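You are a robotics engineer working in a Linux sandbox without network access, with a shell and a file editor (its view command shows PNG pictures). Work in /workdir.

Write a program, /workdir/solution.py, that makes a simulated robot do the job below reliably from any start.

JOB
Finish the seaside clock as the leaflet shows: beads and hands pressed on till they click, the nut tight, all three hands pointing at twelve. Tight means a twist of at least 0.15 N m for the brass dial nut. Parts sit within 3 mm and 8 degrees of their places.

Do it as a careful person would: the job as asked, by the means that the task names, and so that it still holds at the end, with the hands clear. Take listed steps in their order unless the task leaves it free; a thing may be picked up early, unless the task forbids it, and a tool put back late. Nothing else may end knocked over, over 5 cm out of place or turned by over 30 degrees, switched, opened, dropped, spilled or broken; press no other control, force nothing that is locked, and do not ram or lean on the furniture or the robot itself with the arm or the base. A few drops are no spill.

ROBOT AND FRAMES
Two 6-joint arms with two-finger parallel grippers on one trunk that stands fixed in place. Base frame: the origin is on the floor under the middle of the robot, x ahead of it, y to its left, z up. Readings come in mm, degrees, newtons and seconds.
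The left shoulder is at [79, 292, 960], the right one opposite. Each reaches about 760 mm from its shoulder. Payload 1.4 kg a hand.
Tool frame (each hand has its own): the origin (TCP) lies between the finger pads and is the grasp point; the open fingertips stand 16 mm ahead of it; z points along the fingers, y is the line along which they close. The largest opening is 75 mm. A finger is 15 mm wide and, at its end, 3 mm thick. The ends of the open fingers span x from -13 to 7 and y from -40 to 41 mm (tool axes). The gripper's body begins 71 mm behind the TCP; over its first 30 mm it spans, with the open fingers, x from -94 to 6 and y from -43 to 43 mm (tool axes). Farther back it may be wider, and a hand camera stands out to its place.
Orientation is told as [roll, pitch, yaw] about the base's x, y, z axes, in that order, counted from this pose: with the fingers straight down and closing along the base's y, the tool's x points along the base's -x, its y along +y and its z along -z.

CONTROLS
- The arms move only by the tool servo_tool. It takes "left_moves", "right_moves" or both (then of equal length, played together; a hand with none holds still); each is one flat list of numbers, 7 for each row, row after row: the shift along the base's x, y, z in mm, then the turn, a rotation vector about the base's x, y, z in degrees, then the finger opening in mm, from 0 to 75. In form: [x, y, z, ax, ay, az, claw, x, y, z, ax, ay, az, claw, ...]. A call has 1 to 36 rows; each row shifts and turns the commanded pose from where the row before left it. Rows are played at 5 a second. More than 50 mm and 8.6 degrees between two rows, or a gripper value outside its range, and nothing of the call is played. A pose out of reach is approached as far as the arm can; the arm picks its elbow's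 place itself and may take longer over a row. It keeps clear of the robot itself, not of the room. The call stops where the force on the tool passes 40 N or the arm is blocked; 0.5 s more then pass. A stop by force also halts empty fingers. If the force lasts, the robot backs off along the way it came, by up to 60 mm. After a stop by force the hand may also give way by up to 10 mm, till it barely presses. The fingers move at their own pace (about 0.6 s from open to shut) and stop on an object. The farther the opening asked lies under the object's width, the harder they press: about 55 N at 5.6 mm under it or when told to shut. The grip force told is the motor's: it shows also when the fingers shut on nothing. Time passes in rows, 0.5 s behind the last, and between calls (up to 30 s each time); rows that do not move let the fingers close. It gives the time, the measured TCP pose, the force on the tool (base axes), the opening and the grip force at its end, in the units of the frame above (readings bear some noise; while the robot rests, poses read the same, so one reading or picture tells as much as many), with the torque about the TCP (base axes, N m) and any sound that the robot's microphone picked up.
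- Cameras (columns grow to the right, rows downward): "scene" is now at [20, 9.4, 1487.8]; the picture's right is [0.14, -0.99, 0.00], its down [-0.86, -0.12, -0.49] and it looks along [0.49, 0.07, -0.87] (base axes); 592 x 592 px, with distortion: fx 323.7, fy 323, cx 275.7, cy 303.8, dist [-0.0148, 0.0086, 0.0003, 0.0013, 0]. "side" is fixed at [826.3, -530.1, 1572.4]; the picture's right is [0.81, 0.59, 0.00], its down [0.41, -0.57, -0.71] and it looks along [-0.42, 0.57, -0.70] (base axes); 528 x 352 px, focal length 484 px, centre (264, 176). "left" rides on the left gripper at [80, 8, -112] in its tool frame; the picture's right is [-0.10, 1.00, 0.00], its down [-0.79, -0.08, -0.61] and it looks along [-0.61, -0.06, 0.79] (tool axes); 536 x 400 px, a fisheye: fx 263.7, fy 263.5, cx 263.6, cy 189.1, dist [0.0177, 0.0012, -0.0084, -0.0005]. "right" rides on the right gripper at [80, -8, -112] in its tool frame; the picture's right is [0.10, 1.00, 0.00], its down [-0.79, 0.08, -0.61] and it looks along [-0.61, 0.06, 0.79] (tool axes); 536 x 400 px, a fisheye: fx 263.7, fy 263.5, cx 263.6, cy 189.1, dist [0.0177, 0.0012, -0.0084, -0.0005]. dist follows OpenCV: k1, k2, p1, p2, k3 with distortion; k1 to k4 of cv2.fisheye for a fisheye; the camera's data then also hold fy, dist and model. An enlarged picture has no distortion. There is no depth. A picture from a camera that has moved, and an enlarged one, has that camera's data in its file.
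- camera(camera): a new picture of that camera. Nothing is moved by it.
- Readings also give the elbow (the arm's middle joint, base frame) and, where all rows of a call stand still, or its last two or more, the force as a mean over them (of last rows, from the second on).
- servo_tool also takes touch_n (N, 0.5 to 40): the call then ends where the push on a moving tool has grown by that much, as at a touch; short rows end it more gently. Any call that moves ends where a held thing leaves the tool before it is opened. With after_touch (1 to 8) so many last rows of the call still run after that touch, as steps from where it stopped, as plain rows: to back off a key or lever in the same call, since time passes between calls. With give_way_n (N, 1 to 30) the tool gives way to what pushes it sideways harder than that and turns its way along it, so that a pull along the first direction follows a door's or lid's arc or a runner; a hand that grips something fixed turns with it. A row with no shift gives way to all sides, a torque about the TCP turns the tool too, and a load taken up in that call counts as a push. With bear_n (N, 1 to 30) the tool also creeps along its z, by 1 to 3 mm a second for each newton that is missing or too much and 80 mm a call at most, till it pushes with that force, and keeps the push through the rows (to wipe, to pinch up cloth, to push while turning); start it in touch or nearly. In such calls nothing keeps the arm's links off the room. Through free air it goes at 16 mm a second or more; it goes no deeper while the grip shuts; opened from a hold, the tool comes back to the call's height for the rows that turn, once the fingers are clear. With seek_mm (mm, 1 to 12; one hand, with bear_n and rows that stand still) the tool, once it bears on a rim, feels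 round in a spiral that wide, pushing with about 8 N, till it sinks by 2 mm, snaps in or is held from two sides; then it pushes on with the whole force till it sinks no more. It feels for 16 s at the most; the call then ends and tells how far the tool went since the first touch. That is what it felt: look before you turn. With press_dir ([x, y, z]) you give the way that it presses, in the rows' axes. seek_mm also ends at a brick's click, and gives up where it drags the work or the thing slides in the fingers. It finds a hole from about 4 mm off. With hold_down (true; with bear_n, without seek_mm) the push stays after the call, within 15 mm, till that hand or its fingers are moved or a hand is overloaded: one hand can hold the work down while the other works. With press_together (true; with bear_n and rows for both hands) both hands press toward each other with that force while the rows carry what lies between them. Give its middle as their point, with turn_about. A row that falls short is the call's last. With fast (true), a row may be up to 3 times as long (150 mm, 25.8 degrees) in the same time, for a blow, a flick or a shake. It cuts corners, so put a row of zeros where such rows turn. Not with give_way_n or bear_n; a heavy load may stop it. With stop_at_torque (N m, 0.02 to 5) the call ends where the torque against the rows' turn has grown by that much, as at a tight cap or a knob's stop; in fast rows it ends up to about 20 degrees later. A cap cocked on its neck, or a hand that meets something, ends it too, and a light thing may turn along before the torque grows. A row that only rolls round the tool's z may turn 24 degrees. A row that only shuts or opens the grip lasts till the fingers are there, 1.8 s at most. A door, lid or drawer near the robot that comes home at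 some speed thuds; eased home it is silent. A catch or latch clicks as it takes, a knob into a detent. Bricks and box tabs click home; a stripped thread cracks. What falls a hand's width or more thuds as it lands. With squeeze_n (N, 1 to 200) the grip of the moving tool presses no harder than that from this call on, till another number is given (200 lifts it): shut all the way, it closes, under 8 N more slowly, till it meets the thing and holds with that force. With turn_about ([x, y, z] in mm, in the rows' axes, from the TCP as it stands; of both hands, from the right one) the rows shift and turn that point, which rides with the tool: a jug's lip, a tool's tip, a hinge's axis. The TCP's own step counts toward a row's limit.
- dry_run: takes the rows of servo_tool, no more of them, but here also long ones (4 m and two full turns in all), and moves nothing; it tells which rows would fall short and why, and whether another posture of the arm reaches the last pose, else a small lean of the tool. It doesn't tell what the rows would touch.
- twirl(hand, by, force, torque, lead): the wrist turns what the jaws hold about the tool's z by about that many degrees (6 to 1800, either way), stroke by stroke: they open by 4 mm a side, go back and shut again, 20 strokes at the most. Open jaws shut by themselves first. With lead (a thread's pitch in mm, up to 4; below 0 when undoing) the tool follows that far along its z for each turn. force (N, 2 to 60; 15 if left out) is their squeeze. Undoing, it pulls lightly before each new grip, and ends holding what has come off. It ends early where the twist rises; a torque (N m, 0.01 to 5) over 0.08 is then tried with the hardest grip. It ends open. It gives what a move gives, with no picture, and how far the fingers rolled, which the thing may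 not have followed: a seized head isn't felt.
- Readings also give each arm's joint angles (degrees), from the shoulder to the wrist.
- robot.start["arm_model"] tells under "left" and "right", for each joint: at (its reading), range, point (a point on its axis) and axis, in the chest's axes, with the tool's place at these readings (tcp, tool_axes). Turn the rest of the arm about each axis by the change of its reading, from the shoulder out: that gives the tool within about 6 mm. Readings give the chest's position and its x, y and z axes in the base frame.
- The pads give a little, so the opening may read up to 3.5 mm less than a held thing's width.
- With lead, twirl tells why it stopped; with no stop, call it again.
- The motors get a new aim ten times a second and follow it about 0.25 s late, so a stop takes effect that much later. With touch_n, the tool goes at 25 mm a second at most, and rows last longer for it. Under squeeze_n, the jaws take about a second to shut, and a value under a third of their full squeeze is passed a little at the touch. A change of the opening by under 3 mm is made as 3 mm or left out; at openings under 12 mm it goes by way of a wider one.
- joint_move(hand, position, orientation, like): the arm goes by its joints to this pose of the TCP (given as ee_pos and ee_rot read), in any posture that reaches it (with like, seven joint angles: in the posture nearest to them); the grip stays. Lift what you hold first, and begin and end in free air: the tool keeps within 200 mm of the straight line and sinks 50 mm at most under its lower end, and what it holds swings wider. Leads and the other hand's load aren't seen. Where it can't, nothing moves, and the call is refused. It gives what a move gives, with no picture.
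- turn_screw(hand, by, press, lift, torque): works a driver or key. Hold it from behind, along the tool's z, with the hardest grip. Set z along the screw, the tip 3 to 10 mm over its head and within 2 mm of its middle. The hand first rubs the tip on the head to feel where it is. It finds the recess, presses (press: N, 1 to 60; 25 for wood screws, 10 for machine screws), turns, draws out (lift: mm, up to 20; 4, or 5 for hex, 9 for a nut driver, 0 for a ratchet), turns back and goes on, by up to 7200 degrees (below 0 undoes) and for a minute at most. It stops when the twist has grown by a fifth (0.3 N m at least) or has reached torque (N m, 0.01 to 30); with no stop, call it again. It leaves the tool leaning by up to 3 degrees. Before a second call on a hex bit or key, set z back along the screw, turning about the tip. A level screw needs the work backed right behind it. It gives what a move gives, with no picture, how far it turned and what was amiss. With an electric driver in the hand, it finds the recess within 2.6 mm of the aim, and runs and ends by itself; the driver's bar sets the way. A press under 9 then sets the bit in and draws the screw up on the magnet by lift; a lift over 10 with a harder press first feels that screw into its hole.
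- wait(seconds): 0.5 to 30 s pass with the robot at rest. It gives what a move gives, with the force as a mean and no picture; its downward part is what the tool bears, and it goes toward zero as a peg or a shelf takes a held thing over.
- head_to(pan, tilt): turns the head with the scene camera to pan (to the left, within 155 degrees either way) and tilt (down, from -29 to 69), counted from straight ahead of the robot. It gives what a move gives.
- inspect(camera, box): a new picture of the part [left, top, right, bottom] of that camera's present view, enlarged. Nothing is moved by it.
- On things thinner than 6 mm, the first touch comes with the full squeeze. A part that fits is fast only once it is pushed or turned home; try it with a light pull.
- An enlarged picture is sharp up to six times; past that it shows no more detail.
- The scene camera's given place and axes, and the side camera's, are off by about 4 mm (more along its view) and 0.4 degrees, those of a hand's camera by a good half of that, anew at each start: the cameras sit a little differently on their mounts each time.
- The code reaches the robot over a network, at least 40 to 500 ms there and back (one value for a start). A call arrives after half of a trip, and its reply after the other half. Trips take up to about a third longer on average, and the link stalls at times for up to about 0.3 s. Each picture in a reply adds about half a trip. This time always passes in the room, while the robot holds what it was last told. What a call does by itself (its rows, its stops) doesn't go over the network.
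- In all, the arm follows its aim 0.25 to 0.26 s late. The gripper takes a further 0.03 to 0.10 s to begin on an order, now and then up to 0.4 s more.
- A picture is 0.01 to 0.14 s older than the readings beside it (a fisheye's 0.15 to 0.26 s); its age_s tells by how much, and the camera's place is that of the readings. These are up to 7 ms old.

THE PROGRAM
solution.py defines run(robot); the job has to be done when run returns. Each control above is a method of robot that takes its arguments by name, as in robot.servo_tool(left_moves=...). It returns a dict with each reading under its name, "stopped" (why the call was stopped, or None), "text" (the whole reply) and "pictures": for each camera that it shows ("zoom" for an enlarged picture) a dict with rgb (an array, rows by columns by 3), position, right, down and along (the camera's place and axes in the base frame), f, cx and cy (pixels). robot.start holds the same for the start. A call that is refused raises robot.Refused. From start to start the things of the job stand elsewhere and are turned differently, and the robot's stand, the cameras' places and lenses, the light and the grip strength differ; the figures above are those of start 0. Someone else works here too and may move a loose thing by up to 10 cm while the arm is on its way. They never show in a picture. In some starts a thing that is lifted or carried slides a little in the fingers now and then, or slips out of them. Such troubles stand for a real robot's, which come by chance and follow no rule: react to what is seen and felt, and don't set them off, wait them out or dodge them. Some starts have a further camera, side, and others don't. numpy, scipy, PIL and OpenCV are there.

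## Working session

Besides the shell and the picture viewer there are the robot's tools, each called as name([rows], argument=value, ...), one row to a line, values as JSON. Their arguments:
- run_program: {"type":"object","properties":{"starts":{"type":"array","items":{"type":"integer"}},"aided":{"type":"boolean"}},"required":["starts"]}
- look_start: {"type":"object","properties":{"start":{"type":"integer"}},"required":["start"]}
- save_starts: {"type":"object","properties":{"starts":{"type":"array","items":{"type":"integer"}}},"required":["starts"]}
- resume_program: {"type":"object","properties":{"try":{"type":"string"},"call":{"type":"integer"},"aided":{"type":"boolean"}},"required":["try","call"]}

Start 0 reads:
time_s: 0.0
left_ee_pos: [271.0, 194.4, 1028.7]
left_ee_rot: [-0.4, -0.1, 0.0]
left_force: [0.9, 0.0, 0.1]
left_wrist_torque: [-0.02, -0.01, -0.03]
left_grip_width: 74.9
left_grasp_force: 0.1
left_joint angles: [22.3, 1.4, 0.0, 92.0, 86.3, 89.6, 22.3]
left_elbow: [84.9, 290.0, 1224.2]
right_ee_pos: [294.9, -409.7, 970.1]
right_ee_rot: [-0.5, 0.2, -0.2]
right_force: [0.0, 0.2, 0.1]
right_wrist_torque: [0.0, 0.02, 0.04]
right_grip_width: 74.9
right_grasp_force: 0.1
right_joint angles: [-21.2, 6.0, 0.0, 100.6, 73.4, 90.5, -20.9]
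right_elbow: [104.2, -316.9, 1222.8]
chest position: [-0.1, -0.0, 960.0]
chest axes: [[1.0, -0.0001, 0.0], [0.0001, 1.0, 0.0], [0.0, 0.0, 1.0]]
head pan, tilt: [8.1, 60.6]
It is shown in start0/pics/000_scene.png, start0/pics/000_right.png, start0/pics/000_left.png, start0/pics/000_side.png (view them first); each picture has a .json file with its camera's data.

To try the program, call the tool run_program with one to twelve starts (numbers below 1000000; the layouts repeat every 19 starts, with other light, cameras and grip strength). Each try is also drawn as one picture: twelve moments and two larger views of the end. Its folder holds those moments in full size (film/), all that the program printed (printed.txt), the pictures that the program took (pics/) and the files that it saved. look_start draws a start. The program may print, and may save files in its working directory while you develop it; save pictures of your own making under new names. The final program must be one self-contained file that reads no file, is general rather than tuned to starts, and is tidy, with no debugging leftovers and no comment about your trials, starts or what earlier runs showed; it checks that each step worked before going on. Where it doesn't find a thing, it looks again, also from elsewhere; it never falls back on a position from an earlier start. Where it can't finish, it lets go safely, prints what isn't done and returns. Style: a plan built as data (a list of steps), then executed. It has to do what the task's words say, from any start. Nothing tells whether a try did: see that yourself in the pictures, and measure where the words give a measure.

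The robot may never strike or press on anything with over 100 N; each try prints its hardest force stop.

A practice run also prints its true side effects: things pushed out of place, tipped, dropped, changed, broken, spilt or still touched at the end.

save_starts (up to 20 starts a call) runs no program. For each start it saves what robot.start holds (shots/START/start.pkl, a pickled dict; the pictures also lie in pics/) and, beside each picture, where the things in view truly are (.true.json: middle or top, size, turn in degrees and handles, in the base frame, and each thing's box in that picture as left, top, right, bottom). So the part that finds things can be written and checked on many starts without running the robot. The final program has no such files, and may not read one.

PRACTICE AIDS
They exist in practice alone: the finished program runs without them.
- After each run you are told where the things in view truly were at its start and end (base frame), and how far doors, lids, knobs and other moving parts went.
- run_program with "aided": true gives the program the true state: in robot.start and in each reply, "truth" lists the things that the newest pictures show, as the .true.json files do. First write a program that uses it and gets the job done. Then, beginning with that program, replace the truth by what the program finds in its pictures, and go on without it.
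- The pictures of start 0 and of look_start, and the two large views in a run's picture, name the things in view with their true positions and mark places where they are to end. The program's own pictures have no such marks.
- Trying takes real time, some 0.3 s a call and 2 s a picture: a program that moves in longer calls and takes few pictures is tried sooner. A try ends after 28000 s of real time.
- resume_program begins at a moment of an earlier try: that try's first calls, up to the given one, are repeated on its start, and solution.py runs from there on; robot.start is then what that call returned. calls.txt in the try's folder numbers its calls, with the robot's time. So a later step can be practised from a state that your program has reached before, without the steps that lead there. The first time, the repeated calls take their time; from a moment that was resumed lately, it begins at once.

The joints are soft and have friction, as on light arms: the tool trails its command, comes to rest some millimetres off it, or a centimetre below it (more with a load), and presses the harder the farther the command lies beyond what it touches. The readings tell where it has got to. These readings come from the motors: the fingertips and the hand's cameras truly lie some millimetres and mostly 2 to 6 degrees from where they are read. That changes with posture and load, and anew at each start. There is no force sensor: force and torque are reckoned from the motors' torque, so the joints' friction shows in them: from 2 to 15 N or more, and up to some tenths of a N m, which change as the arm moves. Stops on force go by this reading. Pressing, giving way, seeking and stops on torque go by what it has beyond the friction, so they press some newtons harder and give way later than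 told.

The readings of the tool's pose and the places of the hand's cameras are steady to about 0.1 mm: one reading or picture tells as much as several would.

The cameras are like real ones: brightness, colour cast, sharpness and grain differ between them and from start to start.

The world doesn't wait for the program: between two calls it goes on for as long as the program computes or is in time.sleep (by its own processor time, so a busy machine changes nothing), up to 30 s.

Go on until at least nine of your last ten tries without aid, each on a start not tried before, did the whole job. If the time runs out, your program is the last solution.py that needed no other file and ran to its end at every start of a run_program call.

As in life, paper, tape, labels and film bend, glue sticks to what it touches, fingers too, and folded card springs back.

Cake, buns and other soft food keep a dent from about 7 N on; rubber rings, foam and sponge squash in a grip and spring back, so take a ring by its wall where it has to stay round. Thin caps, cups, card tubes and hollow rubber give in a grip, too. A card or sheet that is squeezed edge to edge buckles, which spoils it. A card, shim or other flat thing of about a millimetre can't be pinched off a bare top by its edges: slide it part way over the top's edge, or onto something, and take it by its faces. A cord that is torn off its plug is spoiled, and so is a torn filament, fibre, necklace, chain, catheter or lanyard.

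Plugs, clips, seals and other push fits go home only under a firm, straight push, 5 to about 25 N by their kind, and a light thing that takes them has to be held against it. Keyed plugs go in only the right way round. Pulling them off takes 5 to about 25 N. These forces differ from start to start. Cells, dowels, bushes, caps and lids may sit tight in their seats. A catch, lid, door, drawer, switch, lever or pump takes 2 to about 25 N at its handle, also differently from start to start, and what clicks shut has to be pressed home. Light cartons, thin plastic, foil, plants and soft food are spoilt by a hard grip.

```bash
cd /workdir; ls -laR . | head -60; for f in start0/pics/*.json; do echo $f; cat $f; echo; done; nproc; python3 -c "import cv2, scipy, numpy; print(cv2.__version__, scipy.__version__, numpy.__version__)"
```

```text
.:
total 16
drwxr-xr-x  4 agent agent 4096 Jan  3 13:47 .
drwxr-xr-x 22 root  root  4096 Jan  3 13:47 ..
drwxr-xr-x  2 agent agent 4096 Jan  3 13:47 pics
drwxr-xr-x  3 agent agent 4096 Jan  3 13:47 start0

./pics:
total 8
drwxr-xr-x 2 agent agent 4096 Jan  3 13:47 .
drwxr-xr-x 4 agent agent 4096 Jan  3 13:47 ..

./start0:
total 12
drwxr-xr-x 3 agent agent 4096 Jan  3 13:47 .
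drwxr-xr-x 4 agent agent 4096 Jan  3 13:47 ..
drwxr-xr-x 2 agent agent 4096 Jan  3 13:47 pics

./start0/pics:
total 1460
drwxr-xr-x 2 agent agent   4096 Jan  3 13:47 .
drwxr-xr-x 3 agent agent   4096 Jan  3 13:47 ..
-rw-r--r-- 1 agent agent    275 Jan  1  1970 000_left.json
-rw-r--r-- 1 agent agent 359817 Jan  1  1970 000_left.png
-rw-r--r-- 1 agent agent    275 Jan  1  1970 000_right.json
-rw-r--r-- 1 agent agent 321132 Jan  1  1970 000_right.png
-rw-r--r-- 1 agent agent    268 Jan  1  1970 000_scene.json
-rw-r--r-- 1 agent agent 518329 Jan  1  1970 000_scene.png
-rw-r--r-- 1 agent agent    196 Jan  1  1970 000_side.json
-rw-r--r-- 1 agent agent 265938 Jan  1  1970 000_side.png
start0/pics/000_left.json
{"position": [191.2, 201.6, 1140.7], "right": [0.0964, 0.9953, -0.0073], "down": [0.7852, -0.0715, 0.6152], "along": [0.6117, -0.0651, -0.7883], "f": 263.7, "cx": 263.6, "cy": 189.1, "fy": 263.5, "dist": [0.0177, 0.0012, -0.0084, -0.0005], "model": "fisheye", "age_s": 0.213}
start0/pics/000_right.json
{"position": [216.3, -416.8, 1081.9], "right": [-0.0932, 0.9956, -0.0081], "down": [0.7887, 0.0788, 0.6097], "along": [0.6077, 0.0505, -0.7926], "f": 263.7, "cx": 263.6, "cy": 189.1, "fy": 263.5, "dist": [0.0177, 0.0012, -0.0084, -0.0005], "model": "fisheye", "age_s": 0.172}
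start0/pics/000_scene.json
{"position": [20.0, 9.4, 1487.8], "right": [0.1411, -0.99, 0.0], "down": [-0.8625, -0.1229, -0.4909], "along": [0.486, 0.0693, -0.8712], "f": 323.7, "cx": 275.7, "cy": 303.8, "fy": 323.0, "dist": [-0.0148, 0.0086, 0.0003, 0.0013, 0], "model": "radial", "age_s": 0.029}
start0/pics/000_side.json
{"position": [826.3, -530.1, 1572.4], "right": [0.8064, 0.5913, 0.0], "down": [0.4148, -0.5657, -0.7126], "along": [-0.4214, 0.5747, -0.7015], "f": 483.6, "cx": 264.0, "cy": 176.0, "age_s": 0.092}
2
4.12.0 1.16.1 2.3.5
```

View /workdir/start0/pics/000_scene.png

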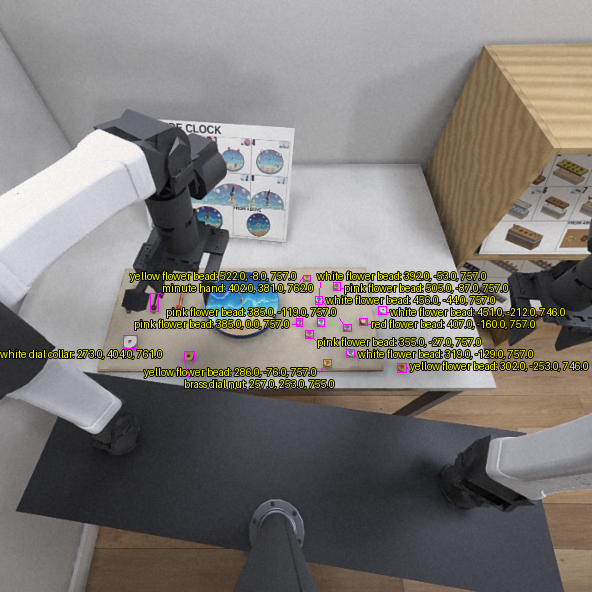

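View /workdir/start0/pics/000_right.png

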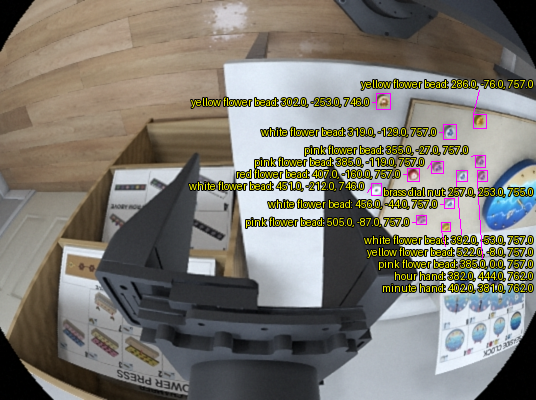

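View /workdir/start0/pics/000_left.png

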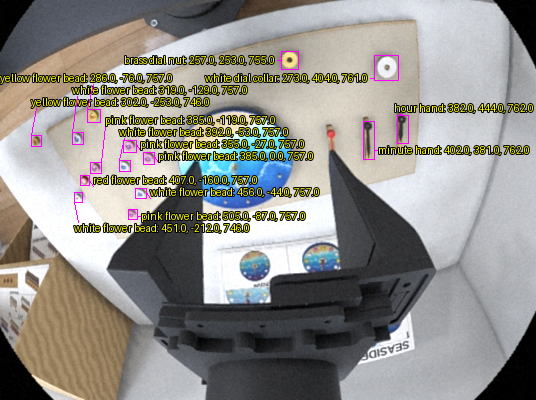

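View /workdir/start0/pics/000_side.png

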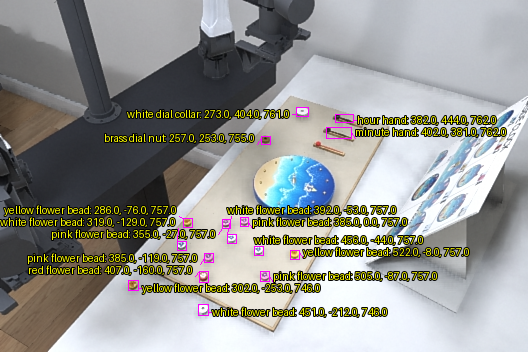

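save_starts(starts=[0,1,2,3,4,5,6,7,8,9,10,11,12,13,14,15,16,17,18])

```text
shots/0: start.pkl, pics/000_scene.true.json, pics/000_right.true.json, pics/000_left.true.json, pics/000_side.true.json
shots/1: start.pkl, pics/000_scene.true.json, pics/000_right.true.json, pics/000_left.true.json, pics/000_side.true.json
shots/2: start.pkl, pics/000_scene.true.json, pics/000_right.true.json, pics/000_left.true.json, pics/000_side.true.json
shots/3: start.pkl, pics/000_scene.true.json, pics/000_right.true.json, pics/000_left.true.json, pics/000_side.true.json
shots/4: start.pkl, pics/000_scene.true.json, pics/000_right.true.json, pics/000_left.true.json, pics/000_side.true.json
shots/5: start.pkl, pics/000_scene.true.json, pics/000_right.true.json, pics/000_left.true.json, pics/000_side.true.json
shots/6: start.pkl, pics/000_scene.true.json, pics/000_right.true.json, pics/000_left.true.json, pics/000_side.true.json
shots/7: start.pkl, pics/000_scene.true.json, pics/000_right.true.json, pics/000_left.true.json, pics/000_side.true.json
shots/8: start.pkl, pics/000_scene.true.json, pics/000_right.true.json, pics/000_left.true.json, pics/000_side.true.json
shots/9: start.pkl, pics/000_scene.true.json, pics/000_right.true.json, pics/000_left.true.json, pics/000_side.true.json
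shots/10: start.pkl, pics/000_scene.true.json, pics/000_right.true.json, pics/000_left.true.json, pics/000_side.true.json
shots/11: start.pkl, pics/000_scene.true.json, pics/000_right.true.json, pics/000_left.true.json, pics/000_side.true.json
shots/12: start.pkl, pics/000_scene.true.json, pics/000_right.true.json, pics/000_left.true.json, pics/000_side.true.json
shots/13: start.pkl, pics/000_scene.true.json, pics/000_right.true.json, pics/000_left.true.json, pics/000_side.true.json
shots/14: start.pkl, pics/000_scene.true.json, pics/000_right.true.json, pics/000_left.true.json, pics/000_side.true.json
shots/15: start.pkl, pics/000_scene.true.json, pics/000_right.true.json, pics/000_left.true.json, pics/000_side.true.json
shots/16: start.pkl, pics/000_scene.true.json, pics/000_right.true.json, pics/000_left.true.json, pics/000_side.true.json
shots/17: start.pkl, pics/000_scene.true.json, pics/000_right.true.json, pics/000_left.true.json, pics/000_side.true.json
shots/18: start.pkl, pics/000_scene.true.json, pics/000_right.true.json, pics/000_left.true.json, pics/000_side.true.json
```

```bash
cd /workdir; ls -R shots | head -40; cat shots/0/pics/*scene.true.json 2>/dev/null | head -150
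```

```text
shots:
0
1
10
11
12
13
14
15
16
17
18
2
3
4
5
6
7
8
9

shots/0:
pics
start.pkl

shots/0/pics:
000_left.json
000_left.png
000_left.true.json
000_right.json
000_right.png
000_right.true.json
000_scene.json
000_scene.png
000_scene.true.json
000_side.json
000_side.png
000_side.true.json

shots/1:
{"time_s": 0.0, "things": [{"name": "white dial collar", "centre": [273.0, 404.0, 761.0], "size": [35.0, 35.0, 6.0], "yaw": -82.0, "tilt": 0, "foot_top_z": [758.0, 764.0], "box": [123, 335, 137, 348]}, {"name": "red flower bead", "centre": [407.0, -160.0, 757.0], "size": [18.0, 18.0, 11.0], "yaw": -82.0, "tilt": 0, "foot_top_z": [751.0, 762.0], "box": [359, 318, 367, 325]}, {"name": "pink flower bead", "centre": [355.0, -27.0, 757.0], "size": [18.0, 18.0, 11.0], "yaw": -65.0, "tilt": 0, "foot_top_z": [751.0, 762.0], "box": [305, 330, 313, 338]}, {"name": "white flower bead", "centre": [456.0, -44.0, 757.0], "size": [18.0, 18.0, 11.0], "yaw": -82.0, "tilt": 0, "foot_top_z": [751.0, 762.0], "box": [315, 296, 322, 304]}, {"name": "yellow flower bead", "centre": [302.0, -253.0, 746.0], "size": [18.0, 18.0, 11.0], "yaw": 39.0, "tilt": 0, "foot_top_z": [740.0, 751.0], "box": [397, 363, 406, 372]}, {"name": "white flower bead", "centre": [392.0, -53.0, 757.0], "size": [18.0, 18.0, 11.0], "yaw": -82.0, "tilt": 0, "foot_top_z": [751.0, 762.0], "box": [317, 318, 324, 326]}, {"name": "pink flower bead", "centre": [505.0, -87.0, 757.0], "size": [18.0, 18.0, 11.0], "yaw": -175.0, "tilt": 0, "foot_top_z": [751.0, 762.0], "box": [333, 282, 340, 290]}, {"name": "yellow flower bead", "centre": [522.0, -8.0, 757.0], "size": [18.0, 18.0, 11.0], "yaw": 152.0, "tilt": 0, "foot_top_z": [751.0, 762.0], "box": [303, 275, 310, 281]}, {"name": "pink flower bead", "centre": [385.0, -119.0, 757.0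], "size": [18.0, 18.0, 11.0], "yaw": 171.0, "tilt": 0, "foot_top_z": [751.0, 762.0], "box": [343, 324, 351, 331]}, {"name": "white flower bead", "centre": [319.0, -129.0, 757.0], "size": [18.0, 18.0, 11.0], "yaw": -80.0, "tilt": 0, "foot_top_z": [751.0, 762.0], "box": [346, 349, 354, 357]}, {"name": "yellow flower bead", "centre": [286.0, -76.0, 757.0], "size": [18.0, 18.0, 11.0], "yaw": 147.0, "tilt": 0, "foot_top_z": [751.0, 762.0], "box": [323, 359, 331, 367]}, {"name": "white flower bead", "centre": [451.0, -212.0, 746.0], "size": [18.0, 18.0, 11.0], "yaw": 70.0, "tilt": 180, "foot_top_z": [740.0, 751.0], "box": [378, 306, 386, 314]}, {"name": "pink flower bead", "centre": [385.0, 0.0, 757.0], "size": [18.0, 18.0, 11.0], "yaw": -82.0, "tilt": 0, "foot_top_z": [751.0, 762.0], "box": [296, 318, 302, 326]}, {"name": "brass dial nut", "centre": [257.0, 253.0, 755.0], "size": [24.0, 24.0, 8.0], "yaw": 163.0, "tilt": 0, "foot_top_z": [751.0, 759.0], "box": [184, 351, 194, 361]}, {"name": "hour hand", "centre": [382.0, 444.0, 762.0], "size": [15.0, 54.0, 6.0], "yaw": -82.0, "tilt": 0, "foot_top_z": [759.0, 765.0]}, {"name": "minute hand", "centre": [402.0, 381.0, 762.0], "size": [14.0, 73.0, 6.0], "yaw": -82.0, "tilt": 0, "foot_top_z": [759.0, 765.0], "box": [150, 293, 158, 311]}]}
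```

```bash
cd /workdir; python3 - <<'E'
import pickle,json,numpy as np
from PIL import Image
s=pickle.load(open('shots/0/start.pkl','rb'))
for k,v in s.items():
    if k=='pictures':
        for c,p in v.items(): print(c,{a:(b if a!='rgb' else b.shape) for a,b in p.items()})
    else: print(k,':',v)
ims=[Image.open(f'shots/{i}/pics/000_scene.png').convert('RGB') for i in range(19)]
for j in range(0,19,6):
    W=Image.new('RGB',(592*3,592*2))
    for k,im in enumerate(ims[j:j+6]):
        W.paste(im,((k%3)*592,(k//3)*592))
    W.save(f'pics/sheet{j}.png')
E
```

```text
stopped : None
text : time_s: 0.0
left_ee_pos: [271.0, 194.4, 1028.7]
left_ee_rot: [-0.4, -0.1, 0.0]
left_force: [0.9, 0.0, 0.1]
left_wrist_torque: [-0.02, -0.01, -0.03]
left_grip_width: 74.9
left_grasp_force: 0.1
left_joint angles: [22.3, 1.4, 0.0, 92.0, 86.3, 89.6, 22.3]
left_elbow: [84.9, 290.0, 1224.2]
right_ee_pos: [294.9, -409.7, 970.1]
right_ee_rot: [-0.5, 0.2, -0.2]
right_force: [0.0, 0.2, 0.1]
right_wrist_torque: [0.0, 0.02, 0.04]
right_grip_width: 74.9
right_grasp_force: 0.1
right_joint angles: [-21.2, 6.0, 0.0, 100.6, 73.4, 90.5, -20.9]
right_elbow: [104.2, -316.9, 1222.8]
chest position: [-0.1, -0.0, 960.0]
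chest axes: [[1.0, -0.0001, 0.0], [0.0001, 1.0, 0.0], [0.0, 0.0, 1.0]]
head pan, tilt: [8.1, 60.6]
time_s : 0.0
left_ee_pos : [271.0, 194.4, 1028.7]
left_ee_rot : [-0.4, -0.1, 0.0]
left_force : [0.9, 0.0, 0.1]
left_wrist_torque : [-0.02, -0.01, -0.03]
left_grip_width : 74.9
left_grasp_force : 0.1
left_joint angles : [22.3, 1.4, 0.0, 92.0, 86.3, 89.6, 22.3]
left_elbow : [84.9, 290.0, 1224.2]
right_ee_pos : [294.9, -409.7, 970.1]
right_ee_rot : [-0.5, 0.2, -0.2]
right_force : [0.0, 0.2, 0.1]
right_wrist_torque : [0.0, 0.02, 0.04]
right_grip_width : 74.9
right_grasp_force : 0.1
right_joint angles : [-21.2, 6.0, 0.0, 100.6, 73.4, 90.5, -20.9]
right_elbow : [104.2, -316.9, 1222.8]
chest position : [-0.1, -0.0, 960.0]
chest axes : [[1.0, -0.0001, 0.0], [0.0001, 1.0, 0.0], [0.0, 0.0, 1.0]]
head pan, tilt : [8.1, 60.6]
scene {'position': array([  20. ,    9.4, 1487.8]), 'right': array([ 0.1411, -0.99  ,  0.    ]), 'down': array([-0.8625, -0.1229, -0.4909]), 'along': array([ 0.486 ,  0.0693, -0.8712]), 'f': 323.7, 'cx': 275.7, 'cy': 303.8, 'fy': 323.0, 'dist': array([-0.0148,  0.0086,  0.0003,  0.0013,  0.    ]), 'model': 'radial', 'age_s': 0.029, 'rgb': (592, 592, 3)}
right {'position': array([ 216.3, -416.8, 1081.9]), 'right': array([-0.0932,  0.9956, -0.0081]), 'down': array([0.7887, 0.0788, 0.6097]), 'along': array([ 0.6077,  0.0505, -0.7926]), 'f': 263.7, 'cx': 263.6, 'cy': 189.1, 'fy': 263.5, 'dist': array([ 0.0177,  0.0012, -0.0084, -0.0005]), 'model': 'fisheye', 'age_s': 0.172, 'rgb': (400, 536, 3)}
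left {'position': array([ 191.2,  201.6, 1140.7]), 'right': array([ 0.0964,  0.9953, -0.0073]), 'down': array([ 0.7852, -0.0715,  0.6152]), 'along': array([ 0.6117, -0.0651, -0.7883]), 'f': 263.7, 'cx': 263.6, 'cy': 189.1, 'fy': 263.5, 'dist': array([ 0.0177,  0.0012, -0.0084, -0.0005]), 'model': 'fisheye', 'age_s': 0.213, 'rgb': (400, 536, 3)}
side {'position': array([ 826.3, -530.1, 1572.4]), 'right': array([0.8064, 0.5913, 0.    ]), 'down': array([ 0.4148, -0.5657, -0.7126]), 'along': array([-0.4214,  0.5747, -0.7015]), 'f': 483.6, 'cx': 264.0, 'cy': 176.0, 'age_s': 0.092, 'rgb': (352, 528, 3)}
arm_model : {'left': {'at': [22.25, 1.41, 0.0, 92.03, 86.27, 89.65, 22.3], 'range': [[-148.0, 173.0], [-88.0, 118.0], [0.0, 0.0], [2.0, 175.0], [-88.0, 88.0], [2.0, 178.0], [-118.0, 118.0]], 'point': [[60.0, 300.0, -40.9], [78.5, 292.4, 0.0], [78.5, 292.4, 0.0], [84.5, 289.9, 263.9], [314.2, 196.0, 309.1], [351.1, 180.9, 235.3], [314.6, 195.6, 199.8]], 'axis': [[0.0, 0.0, -1.0], [0.3787, 0.9255, 0.0], [0.0, 0.0, 0.0], [0.3787, 0.9255, 0.0], [0.3787, 0.9255, 0.0], [0.9255, -0.3787, 0.005], [-0.0023, 0.0076, 1.0]], 'slides': [False, False, False, False, False, False, False], 'tcp': [270.9, 194.6, 68.7], 'tool_axes': [[-1.0, -0.0008, -0.0023], [-0.0008, 1.0, -0.0076], [0.0023, -0.0076, -1.0]]}, 'right': {'at': [-21.18, 6.01, 0.0, 100.57, 73.43, 90.5, -20.94], 'range': [[-148.0, 173.0], [-88.0, 118.0], [0.0, 0.0], [2.0, 175.0], [-88.0, 88.0], [2.0, 178.0], [-118.0, 118.0]], 'point': [[60.0, -300.0, -40.9], [78.7, -307.2, 0.0], [78.7, -307.2, 0.0], [104.5, -317.2, 262.5], [339.4, -408.2, 250.1], [376.2, -422.5, 176.1], [339.2, -408.5, 140.8]], 'axis': [[0.0, 0.0, 1.0], [0.3613, 0.9325, 0.0], [0.0, 0.0, 0.0], [0.3613, 0.9325, 0.0], [0.3613, 0.9325, 0.0], [-0.9325, 0.3613, 0.0002], [-0.0034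, -0.0081, -1.0]], 'slides': [False, False, False, False, False, False, False], 'tcp': [294.8, -409.4, 10.0], 'tool_axes': [[-1.0, 0.0042, 0.0033], [0.0042, 1.0, -0.0081], [-0.0034, -0.0081, -1.0]]}}
```

View /workdir/pics/sheet0.png

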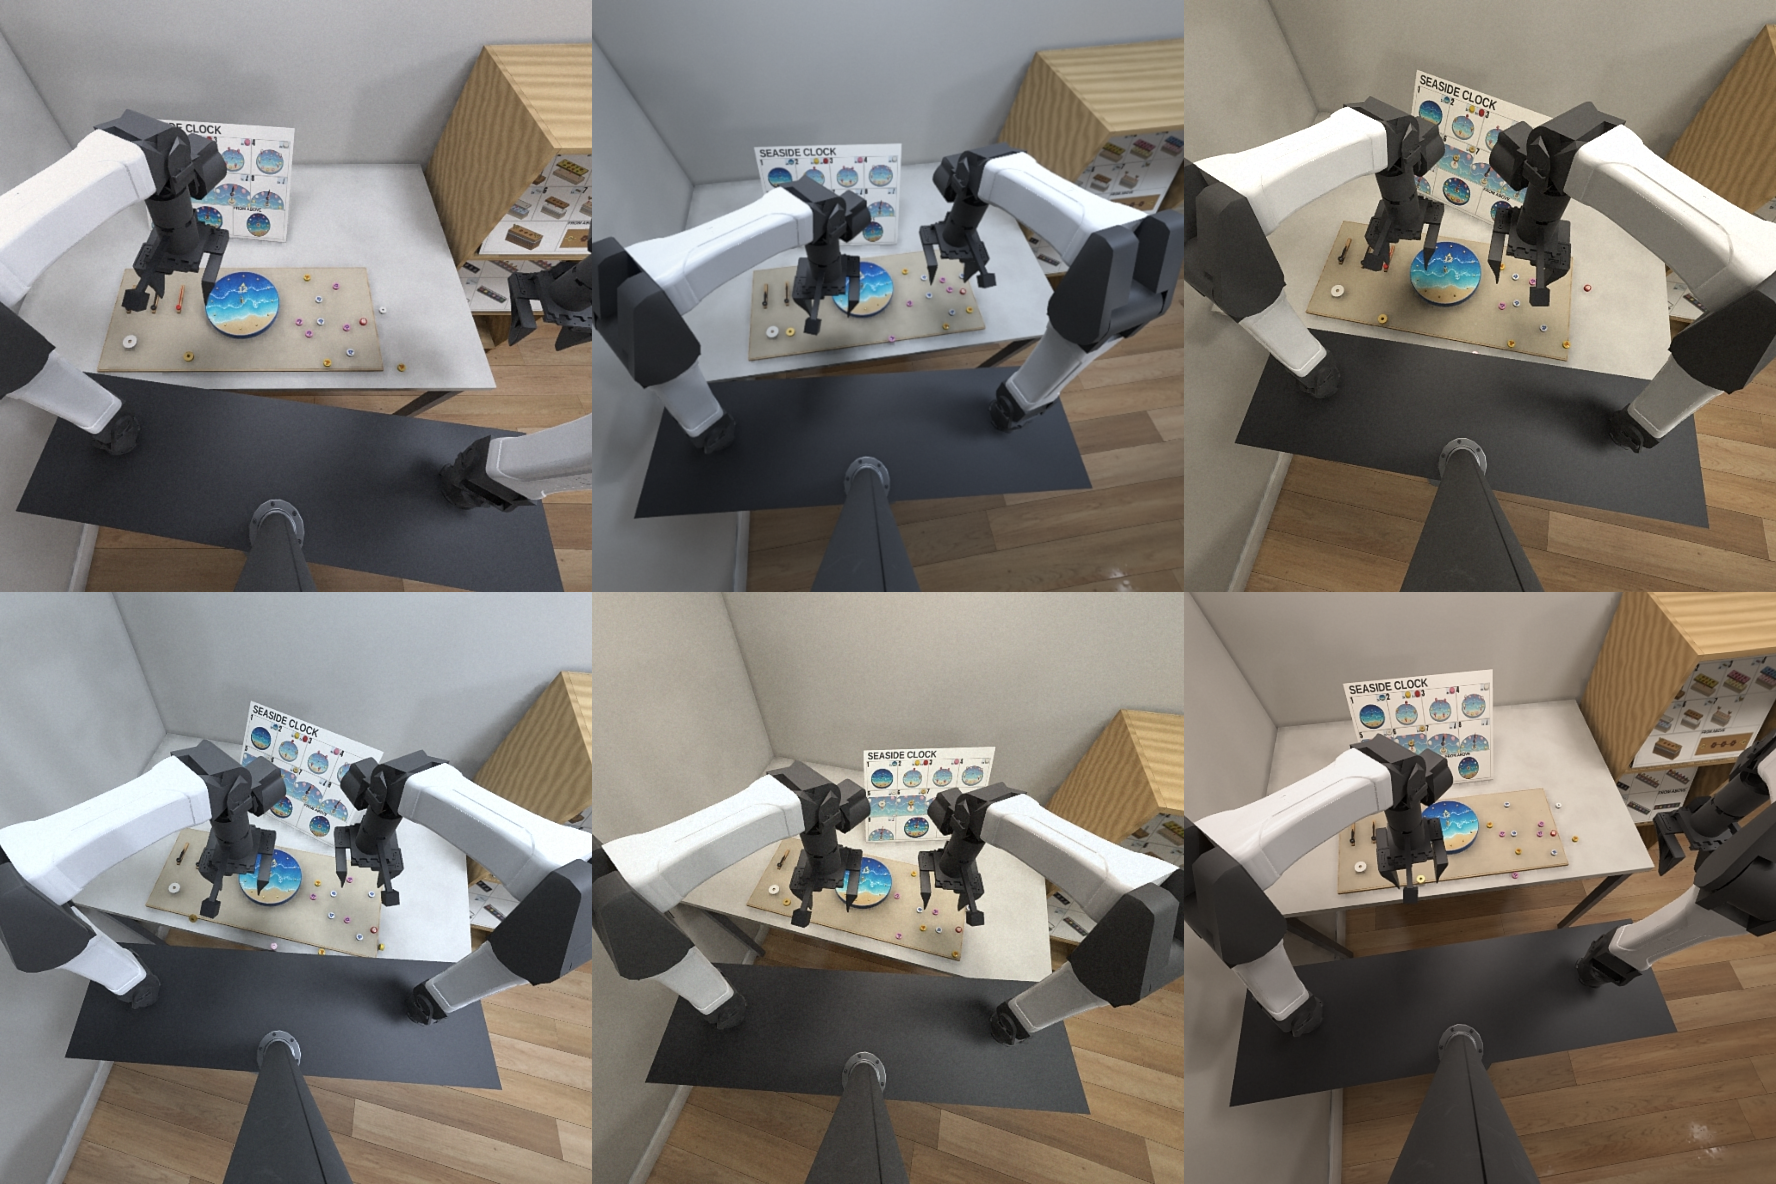

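```bash
cd /workdir; cat > solution.py <<'E'
import numpy as np, json
from PIL import Image
def sv(r,name):
    for c,p in r['pictures'].items():
        Image.fromarray(p['rgb']).save(f'{name}_{c}.png')
def run(robot):
    s=robot.start
    print(json.dumps(s.get('truth'),indent=0)[:6000])
    lp=np.array(s['left_ee_pos']); rp=np.array(s['right_ee_pos'])
    n=8
    dl=(np.array([200,520,1050])-lp)/n; dr=(np.array([250,-400,1050])-rp)/n
    r=robot.servo_tool(left_moves=(list(dl)+[0,0,0,75])*n,right_moves=(list(dr)+[0,0,0,75])*n)
    print(r['text']); print(r.keys(), r['pictures'].keys())
    r=robot.camera(camera='scene'); print(r['text'])
    for i,b in enumerate([[140,110,300,250],[145,125,225,205],[220,125,300,205],[145,170,225,250],[220,170,300,250],[195,260,290,350],[100,265,200,365],[280,260,410,390]]):
        r=robot.inspect(camera='scene',box=b); print(r['text']); print({k:v for k,v in r['pictures']['zoom'].items() if k!='rgb'},r['pictures']['zoom']['rgb'].shape)
    r=robot.inspect(camera='side',box=[240,140,350,240])
    r=robot.inspect(camera='side',box=[250,90,370,190])
    print(json.dumps(r.get('truth')))
E
```

```text
(no output)
```

run_program(starts=[0], aided=true)

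```text
start 0: the program ran to its end; ended at 6 s after 12 calls; force stops 0; side effects: none; picture: runs/002_start0/film.png
truly, at the start (base frame, mm): white dial collar middle [273.0, 404.0, 761.0], turned -82.0 degrees; red flower bead middle [407.0, -160.0, 757.0], turned -82.0 degrees; pink flower bead middle [355.0, -27.0, 757.0], turned -65.0 degrees; white flower bead middle [456.0, -44.0, 757.0], turned -82.0 degrees; yellow flower bead middle [302.0, -253.0, 746.0], turned 39.0 degrees; white flower bead middle [392.0, -53.0, 757.0], turned -82.0 degrees; pink flower bead middle [505.0, -87.0, 757.0], turned -175.0 degrees; yellow flower bead middle [522.0, -8.0, 757.0], turned 152.0 degrees; pink flower bead middle [385.0, -119.0, 757.0], turned 171.0 degrees; white flower bead middle [319.0, -129.0, 757.0], turned -80.0 degrees; yellow flower bead middle [286.0, -76.0, 757.0], turned 147.0 degrees; white flower bead middle [451.0, -212.0, 746.0], turned 70.0 degrees; pink flower bead middle [385.0, 0.0, 757.0], turned -82.0 degrees; brass dial nut middle [257.0, 253.0, 755.0], turned 163.0 degrees; hour hand middle [382.0, 444.0, 762.0], turned -82.0 degrees; minute hand middle [402.0, 381.0, 762.0], turned -82.0 degrees
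truly, at the end (base frame, mm): white dial collar middle [273.0, 404.0, 761.0], turned -82.0 degrees; red flower bead middle [407.0, -160.0, 757.0], turned -82.0 degrees; pink flower bead middle [355.0, -27.0, 757.0], turned -65.0 degrees; white flower bead middle [456.0, -44.0, 757.0], turned -82.0 degrees; yellow flower bead middle [302.0, -253.0, 746.0], turned 39.0 degrees; white flower bead middle [392.0, -53.0, 757.0], turned -82.0 degrees; pink flower bead middle [505.0, -87.0, 757.0], turned -175.0 degrees; yellow flower bead middle [522.0, -8.0, 757.0], turned 152.0 degrees; pink flower bead middle [385.0, -119.0, 757.0], turned 171.0 degrees; white flower bead middle [319.0, -129.0, 757.0], turned -80.0 degrees; yellow flower bead middle [286.0, -76.0, 757.0], turned 147.0 degrees; white flower bead middle [451.0, -212.0, 746.0], turned 70.0 degrees; pink flower bead middle [385.0, 0.0, 757.0], turned -82.0 degrees; brass dial nut middle [257.0, 253.0, 755.0], turned 163.0 degrees; hour hand middle [382.0, 444.0, 762.0], turned -82.0 degrees; minute hand middle [402.0, 381.0, 762.0], turned -82.0 degrees
0.    ]), 'down': array([-0.8625, -0.123 , -0.4909]), 'along': array([ 0.486 ,  0.0693, -0.8712]), 'f': 1468.5, 'cx': -18.7, 'cy': 199.3, 'age_s': 0.023} (592, 592, 3)
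[{"name": "white dial collar", "centre": [273.0, 404.0, 761.0], "size": [35.0, 35.0, 6.0], "yaw": -82.0, "tilt": 0, "foot_top_z": [758.0, 764.0]}, {"name": "red flower bead", "centre": [407.0, -160.0, 757.0], "size": [18.0, 18.0, 11.0], "yaw": -82.0, "tilt": 0, "foot_top_z": [751.0, 762.0]}, {"name": "pink flower bead", "centre": [355.0, -27.0, 757.0], "size": [18.0, 18.0, 11.0], "yaw": -65.0, "tilt": 0, "foot_top_z": [751.0, 762.0]}, {"name": "white flower bead", "centre": [456.0, -44.0, 757.0], "size": [18.0, 18.0, 11.0], "yaw": -82.0, "tilt": 0, "foot_top_z": [751.0, 762.0]}, {"name": "yellow flower bead", "centre": [302.0, -253.0, 746.0], "size": [18.0, 18.0, 11.0], "yaw": 39.0, "tilt": 0, "foot_top_z": [740.0, 751.0]}, {"name": "white flower bead", "centre": [392.0, -53.0, 757.0], "size": [18.0, 18.0, 11.0], "yaw": -82.0, "tilt": 0, "foot_top_z": [751.0, 762.0]}, {"name": "pink flower bead", "centre": [505.0, -87.0, 757.0], "size": [18.0, 18.0, 11.0], "yaw": -175.0, "tilt": 0, "foot_top_z": [751.0, 762.0]}, {"name": "yellow flower bead", "centre": [522.0, -8.0, 757.0], "size": [18.0, 18.0, 11.0], "yaw": 152.0, "tilt": 0, "foot_top_z": [751.0, 762.0]}, {"name": "pink flower bead", "centre": [385.0, -119.0, 757.0], "size": [18.0, 18.0, 11.0], "yaw": 171.0, "tilt": 0, "foot_top_z": [751.0, 762.0]}, {"name": "white flower bead", "centre": [319.0, -129.0, 757.0], "size": [18.0, 18.0, 11.0], "yaw": -80.0, "tilt": 0, "foot_top_z": [751.0, 762.0]}, {"name": "yellow flower bead", "centre": [286.0, -76.0, 757.0], "size": [18.0, 18.0, 11.0], "yaw": 147.0, "tilt": 0, "foot_top_z": [751.0, 762.0]}, {"name": "white flower bead", "centre": [451.0, -212.0, 746.0], "size": [18.0, 18.0, 11.0], "yaw": 70.0, "tilt": 180, "foot_top_z": [740.0, 751.0]}, {"name": "pink flower bead", "centre":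 [385.0, 0.0, 757.0], "size": [18.0, 18.0, 11.0], "yaw": -82.0, "tilt": 0, "foot_top_z": [751.0, 762.0]}, {"name": "brass dial nut", "centre": [257.0, 253.0, 755.0], "size": [24.0, 24.0, 8.0], "yaw": 163.0, "tilt": 0, "foot_top_z": [751.0, 759.0]}, {"name": "hour hand", "centre": [382.0, 444.0, 762.0], "size": [15.0, 54.0, 6.0], "yaw": -82.0, "tilt": 0, "foot_top_z": [759.0, 765.0]}, {"name": "minute hand", "centre": [402.0, 381.0, 762.0], "size": [14.0, 73.0, 6.0], "yaw": -82.0, "tilt": 0, "foot_top_z": [759.0, 765.0]}]
```

```bash
cd /workdir; ls -R runs/002_start0; cat runs/002_start0/calls.txt; grep -n -A32 '^time_s' runs/002_start0/printed.txt | head -90 | cut -c1-400
```

```text
runs/002_start0:
calls.txt
film
film.png
pics
printed.txt
solution.py

runs/002_start0/film:
00_0s.png
01_0s.png
02_0s.png
03_2s.png
04_2s.png
05_2s.png
06_2s.png
07_2s.png
08_2s.png
09_6s.png
10_6s.png
11_6s.png

runs/002_start0/pics:
000_left.json
000_left.png
000_right.json
000_right.png
000_scene.json
000_scene.png
000_side.json
000_side.png
002_scene.json
002_scene.png
003_zoom.json
003_zoom.png
004_zoom.json
004_zoom.png
005_zoom.json
005_zoom.png
006_zoom.json
006_zoom.png
007_zoom.json
007_zoom.png
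008_zoom.json
008_zoom.png
009_zoom.json
009_zoom.png
010_zoom.json
010_zoom.png
011_zoom.json
011_zoom.png
012_zoom.json
012_zoom.png
1 1.3 s servo_tool
2 1.6 s camera
3 2.0 s inspect
4 2.5 s inspect
5 2.9 s inspect
6 3.3 s inspect
7 3.7 s inspect
8 4.2 s inspect
9 4.5 s inspect
10 5.0 s inspect
11 5.4 s inspect
12 5.8 s inspect
307:time_s: 1.3
308-left_ee_pos: [253.3, 285.8, 1033.3]
309-left_ee_rot: [-0.2, -0.5, 0.1]
310-left_force: [4.5, -1.0, 4.0]
311-left_wrist_torque: [0.08, 0.01, 0.09]
312-left_grip_width: 74.9
313-left_grasp_force: 0.0
314-left_joint angles: [3.3, -6.8, 0.0, 98.7, 87.6, 89.8, 3.4]
315-left_elbow: [48.9, 301.0, 1222.1]
316-left hand out of reach, approached as far as the arm can: row 3 (row 3: joint 4 at its end (1 is at the shoulder); short by 33.0 mm and 0.0 degrees)
317-right_ee_pos: [278.3, -404.6, 995.6]
318-right_ee_rot: [-0.2, 0.9, -0.4]
319-right_force: [0.6, 1.0, -1.3]
320-right_wrist_torque: [-0.04, -0.06, -0.06]
321-right_grip_width: 74.9
322-right_grasp_force: 0.1
323-right_joint angles: [-21.5, 2.9, 0.0, 98.3, 79.6, 90.5, -21.1]
324-right_elbow: [91.0, -312.0, 1224.1]
325-left joints allow a turn about the tool's z of: [50.0, -40.0]
326-right joints allow a turn about the tool's z of: [150.0, -100.0]
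327-chest position: [-0.1, -0.0, 960.0]
328-chest axes: [[1.0, 0.0, 0.0], [0.0, 1.0, 0.0], [0.0, 0.0, 1.0]]
329-head pan, tilt: [8.1, 60.6]
330-dict_keys(['stopped', 'text', 'time_s', 'left_ee_pos', 'left_ee_rot', 'left_force', 'left_wrist_torque', 'left_grip_width', 'left_grasp_force', 'left_joint angles', 'left_elbow', 'left hand out of reach, approached as far as the arm can', 'right_ee_pos', 'right_ee_rot', 'right_force', 'right_wrist_torque', 'right_grip_width', 'right_grasp_force', 'right_joint angles', 'right_elbow', "left join
331-taken
332-3.67 times; it has an f, cx and cy of its own
333-{'position': array([  19.9,    9.4, 1487.8]), 'right': array([ 0.1412, -0.99  ,  0.    ]), 'down': array([-0.8625, -0.123 , -0.4909]), 'along': array([ 0.486 ,  0.0693, -0.8712]), 'f': 1189.1, 'cx': 502.8, 'cy': 754.3, 'age_s': 0.025} (592, 592, 3)
334-7.29 times; it has an f, cx and cy of its own
335-{'position': array([  20. ,    9.4, 1487.8]), 'right': array([ 0.1412, -0.99  ,  0.    ]), 'down': array([-0.8625, -0.123 , -0.4909]), 'along': array([ 0.486 ,  0.0693, -0.8712]), 'f': 2360.6, 'cx': 961.9, 'cy': 1315.5, 'age_s': 0.039} (592, 592, 3)
336-7.32 times; it has an f, cx and cy of its own
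337-{'position': array([  20. ,    9.4, 1487.8]), 'right': array([ 0.1412, -0.99  ,  0.    ]), 'down': array([-0.8625, -0.123 , -0.4909]), 'along': array([ 0.486 ,  0.0693, -0.8712]), 'f': 2368.2, 'cx': 412.5, 'cy': 1317.2, 'age_s': 0.048} (592, 592, 3)
338-7.32 times; it has an f, cx and cy of its own
339-{'position': array([  20. ,    9.4, 1487.8]), 'right': array([ 0.1412, -0.99  ,  0.    ]), 'down': array([-0.8625, -0.123 , -0.4909]), 'along': array([ 0.486 ,  0.0693, -0.8712]), 'f': 2370.7, 'cx': 963.5, 'cy': 987.2, 'age_s': 0.056} (592, 592, 3)
```

View /workdir/runs/002_start0/pics/003_zoom.png

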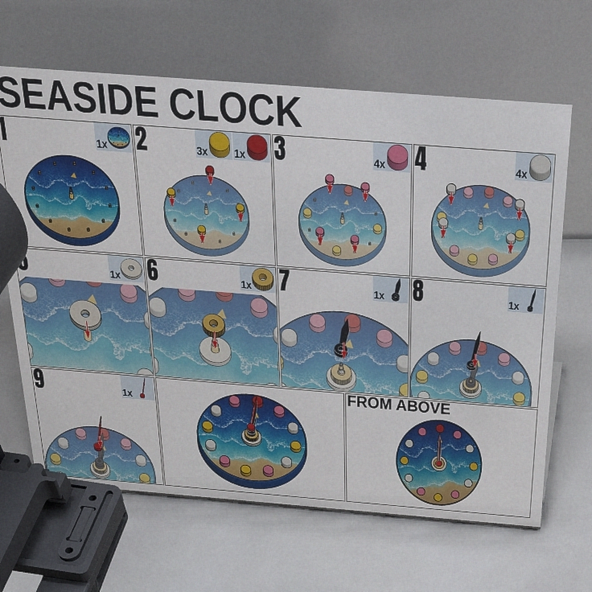

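```bash
cd /workdir; cat > sheet.py <<'E'
import sys
from PIL import Image
def sheet(files,out,cols=3,scale=1.0):
    ims=[Image.open(f).convert('RGB') for f in files]
    w=max(i.width for i in ims);h=max(i.height for i in ims)
    rows=(len(ims)+cols-1)//cols
    W=Image.new('RGB',(w*cols,h*rows))
    for k,im in enumerate(ims): W.paste(im,((k%cols)*w,(k//cols)*h))
    if scale!=1: W=W.resize((int(W.width*scale),int(W.height*scale)),Image.LANCZOS)
    W.save(out)
if __name__=='__main__':
    sheet(sys.argv[4:],sys.argv[1],int(sys.argv[2]),float(sys.argv[3]))
E
p=runs/002_start0/pics; python3 sheet.py pics/a.png 2 1 $p/00[4-7]_zoom.png;  python3 sheet.py pics/b.png 3 1 $p/00[89]_zoom.png $p/01[0-2]_zoom.png
```

```text
(no output)
```

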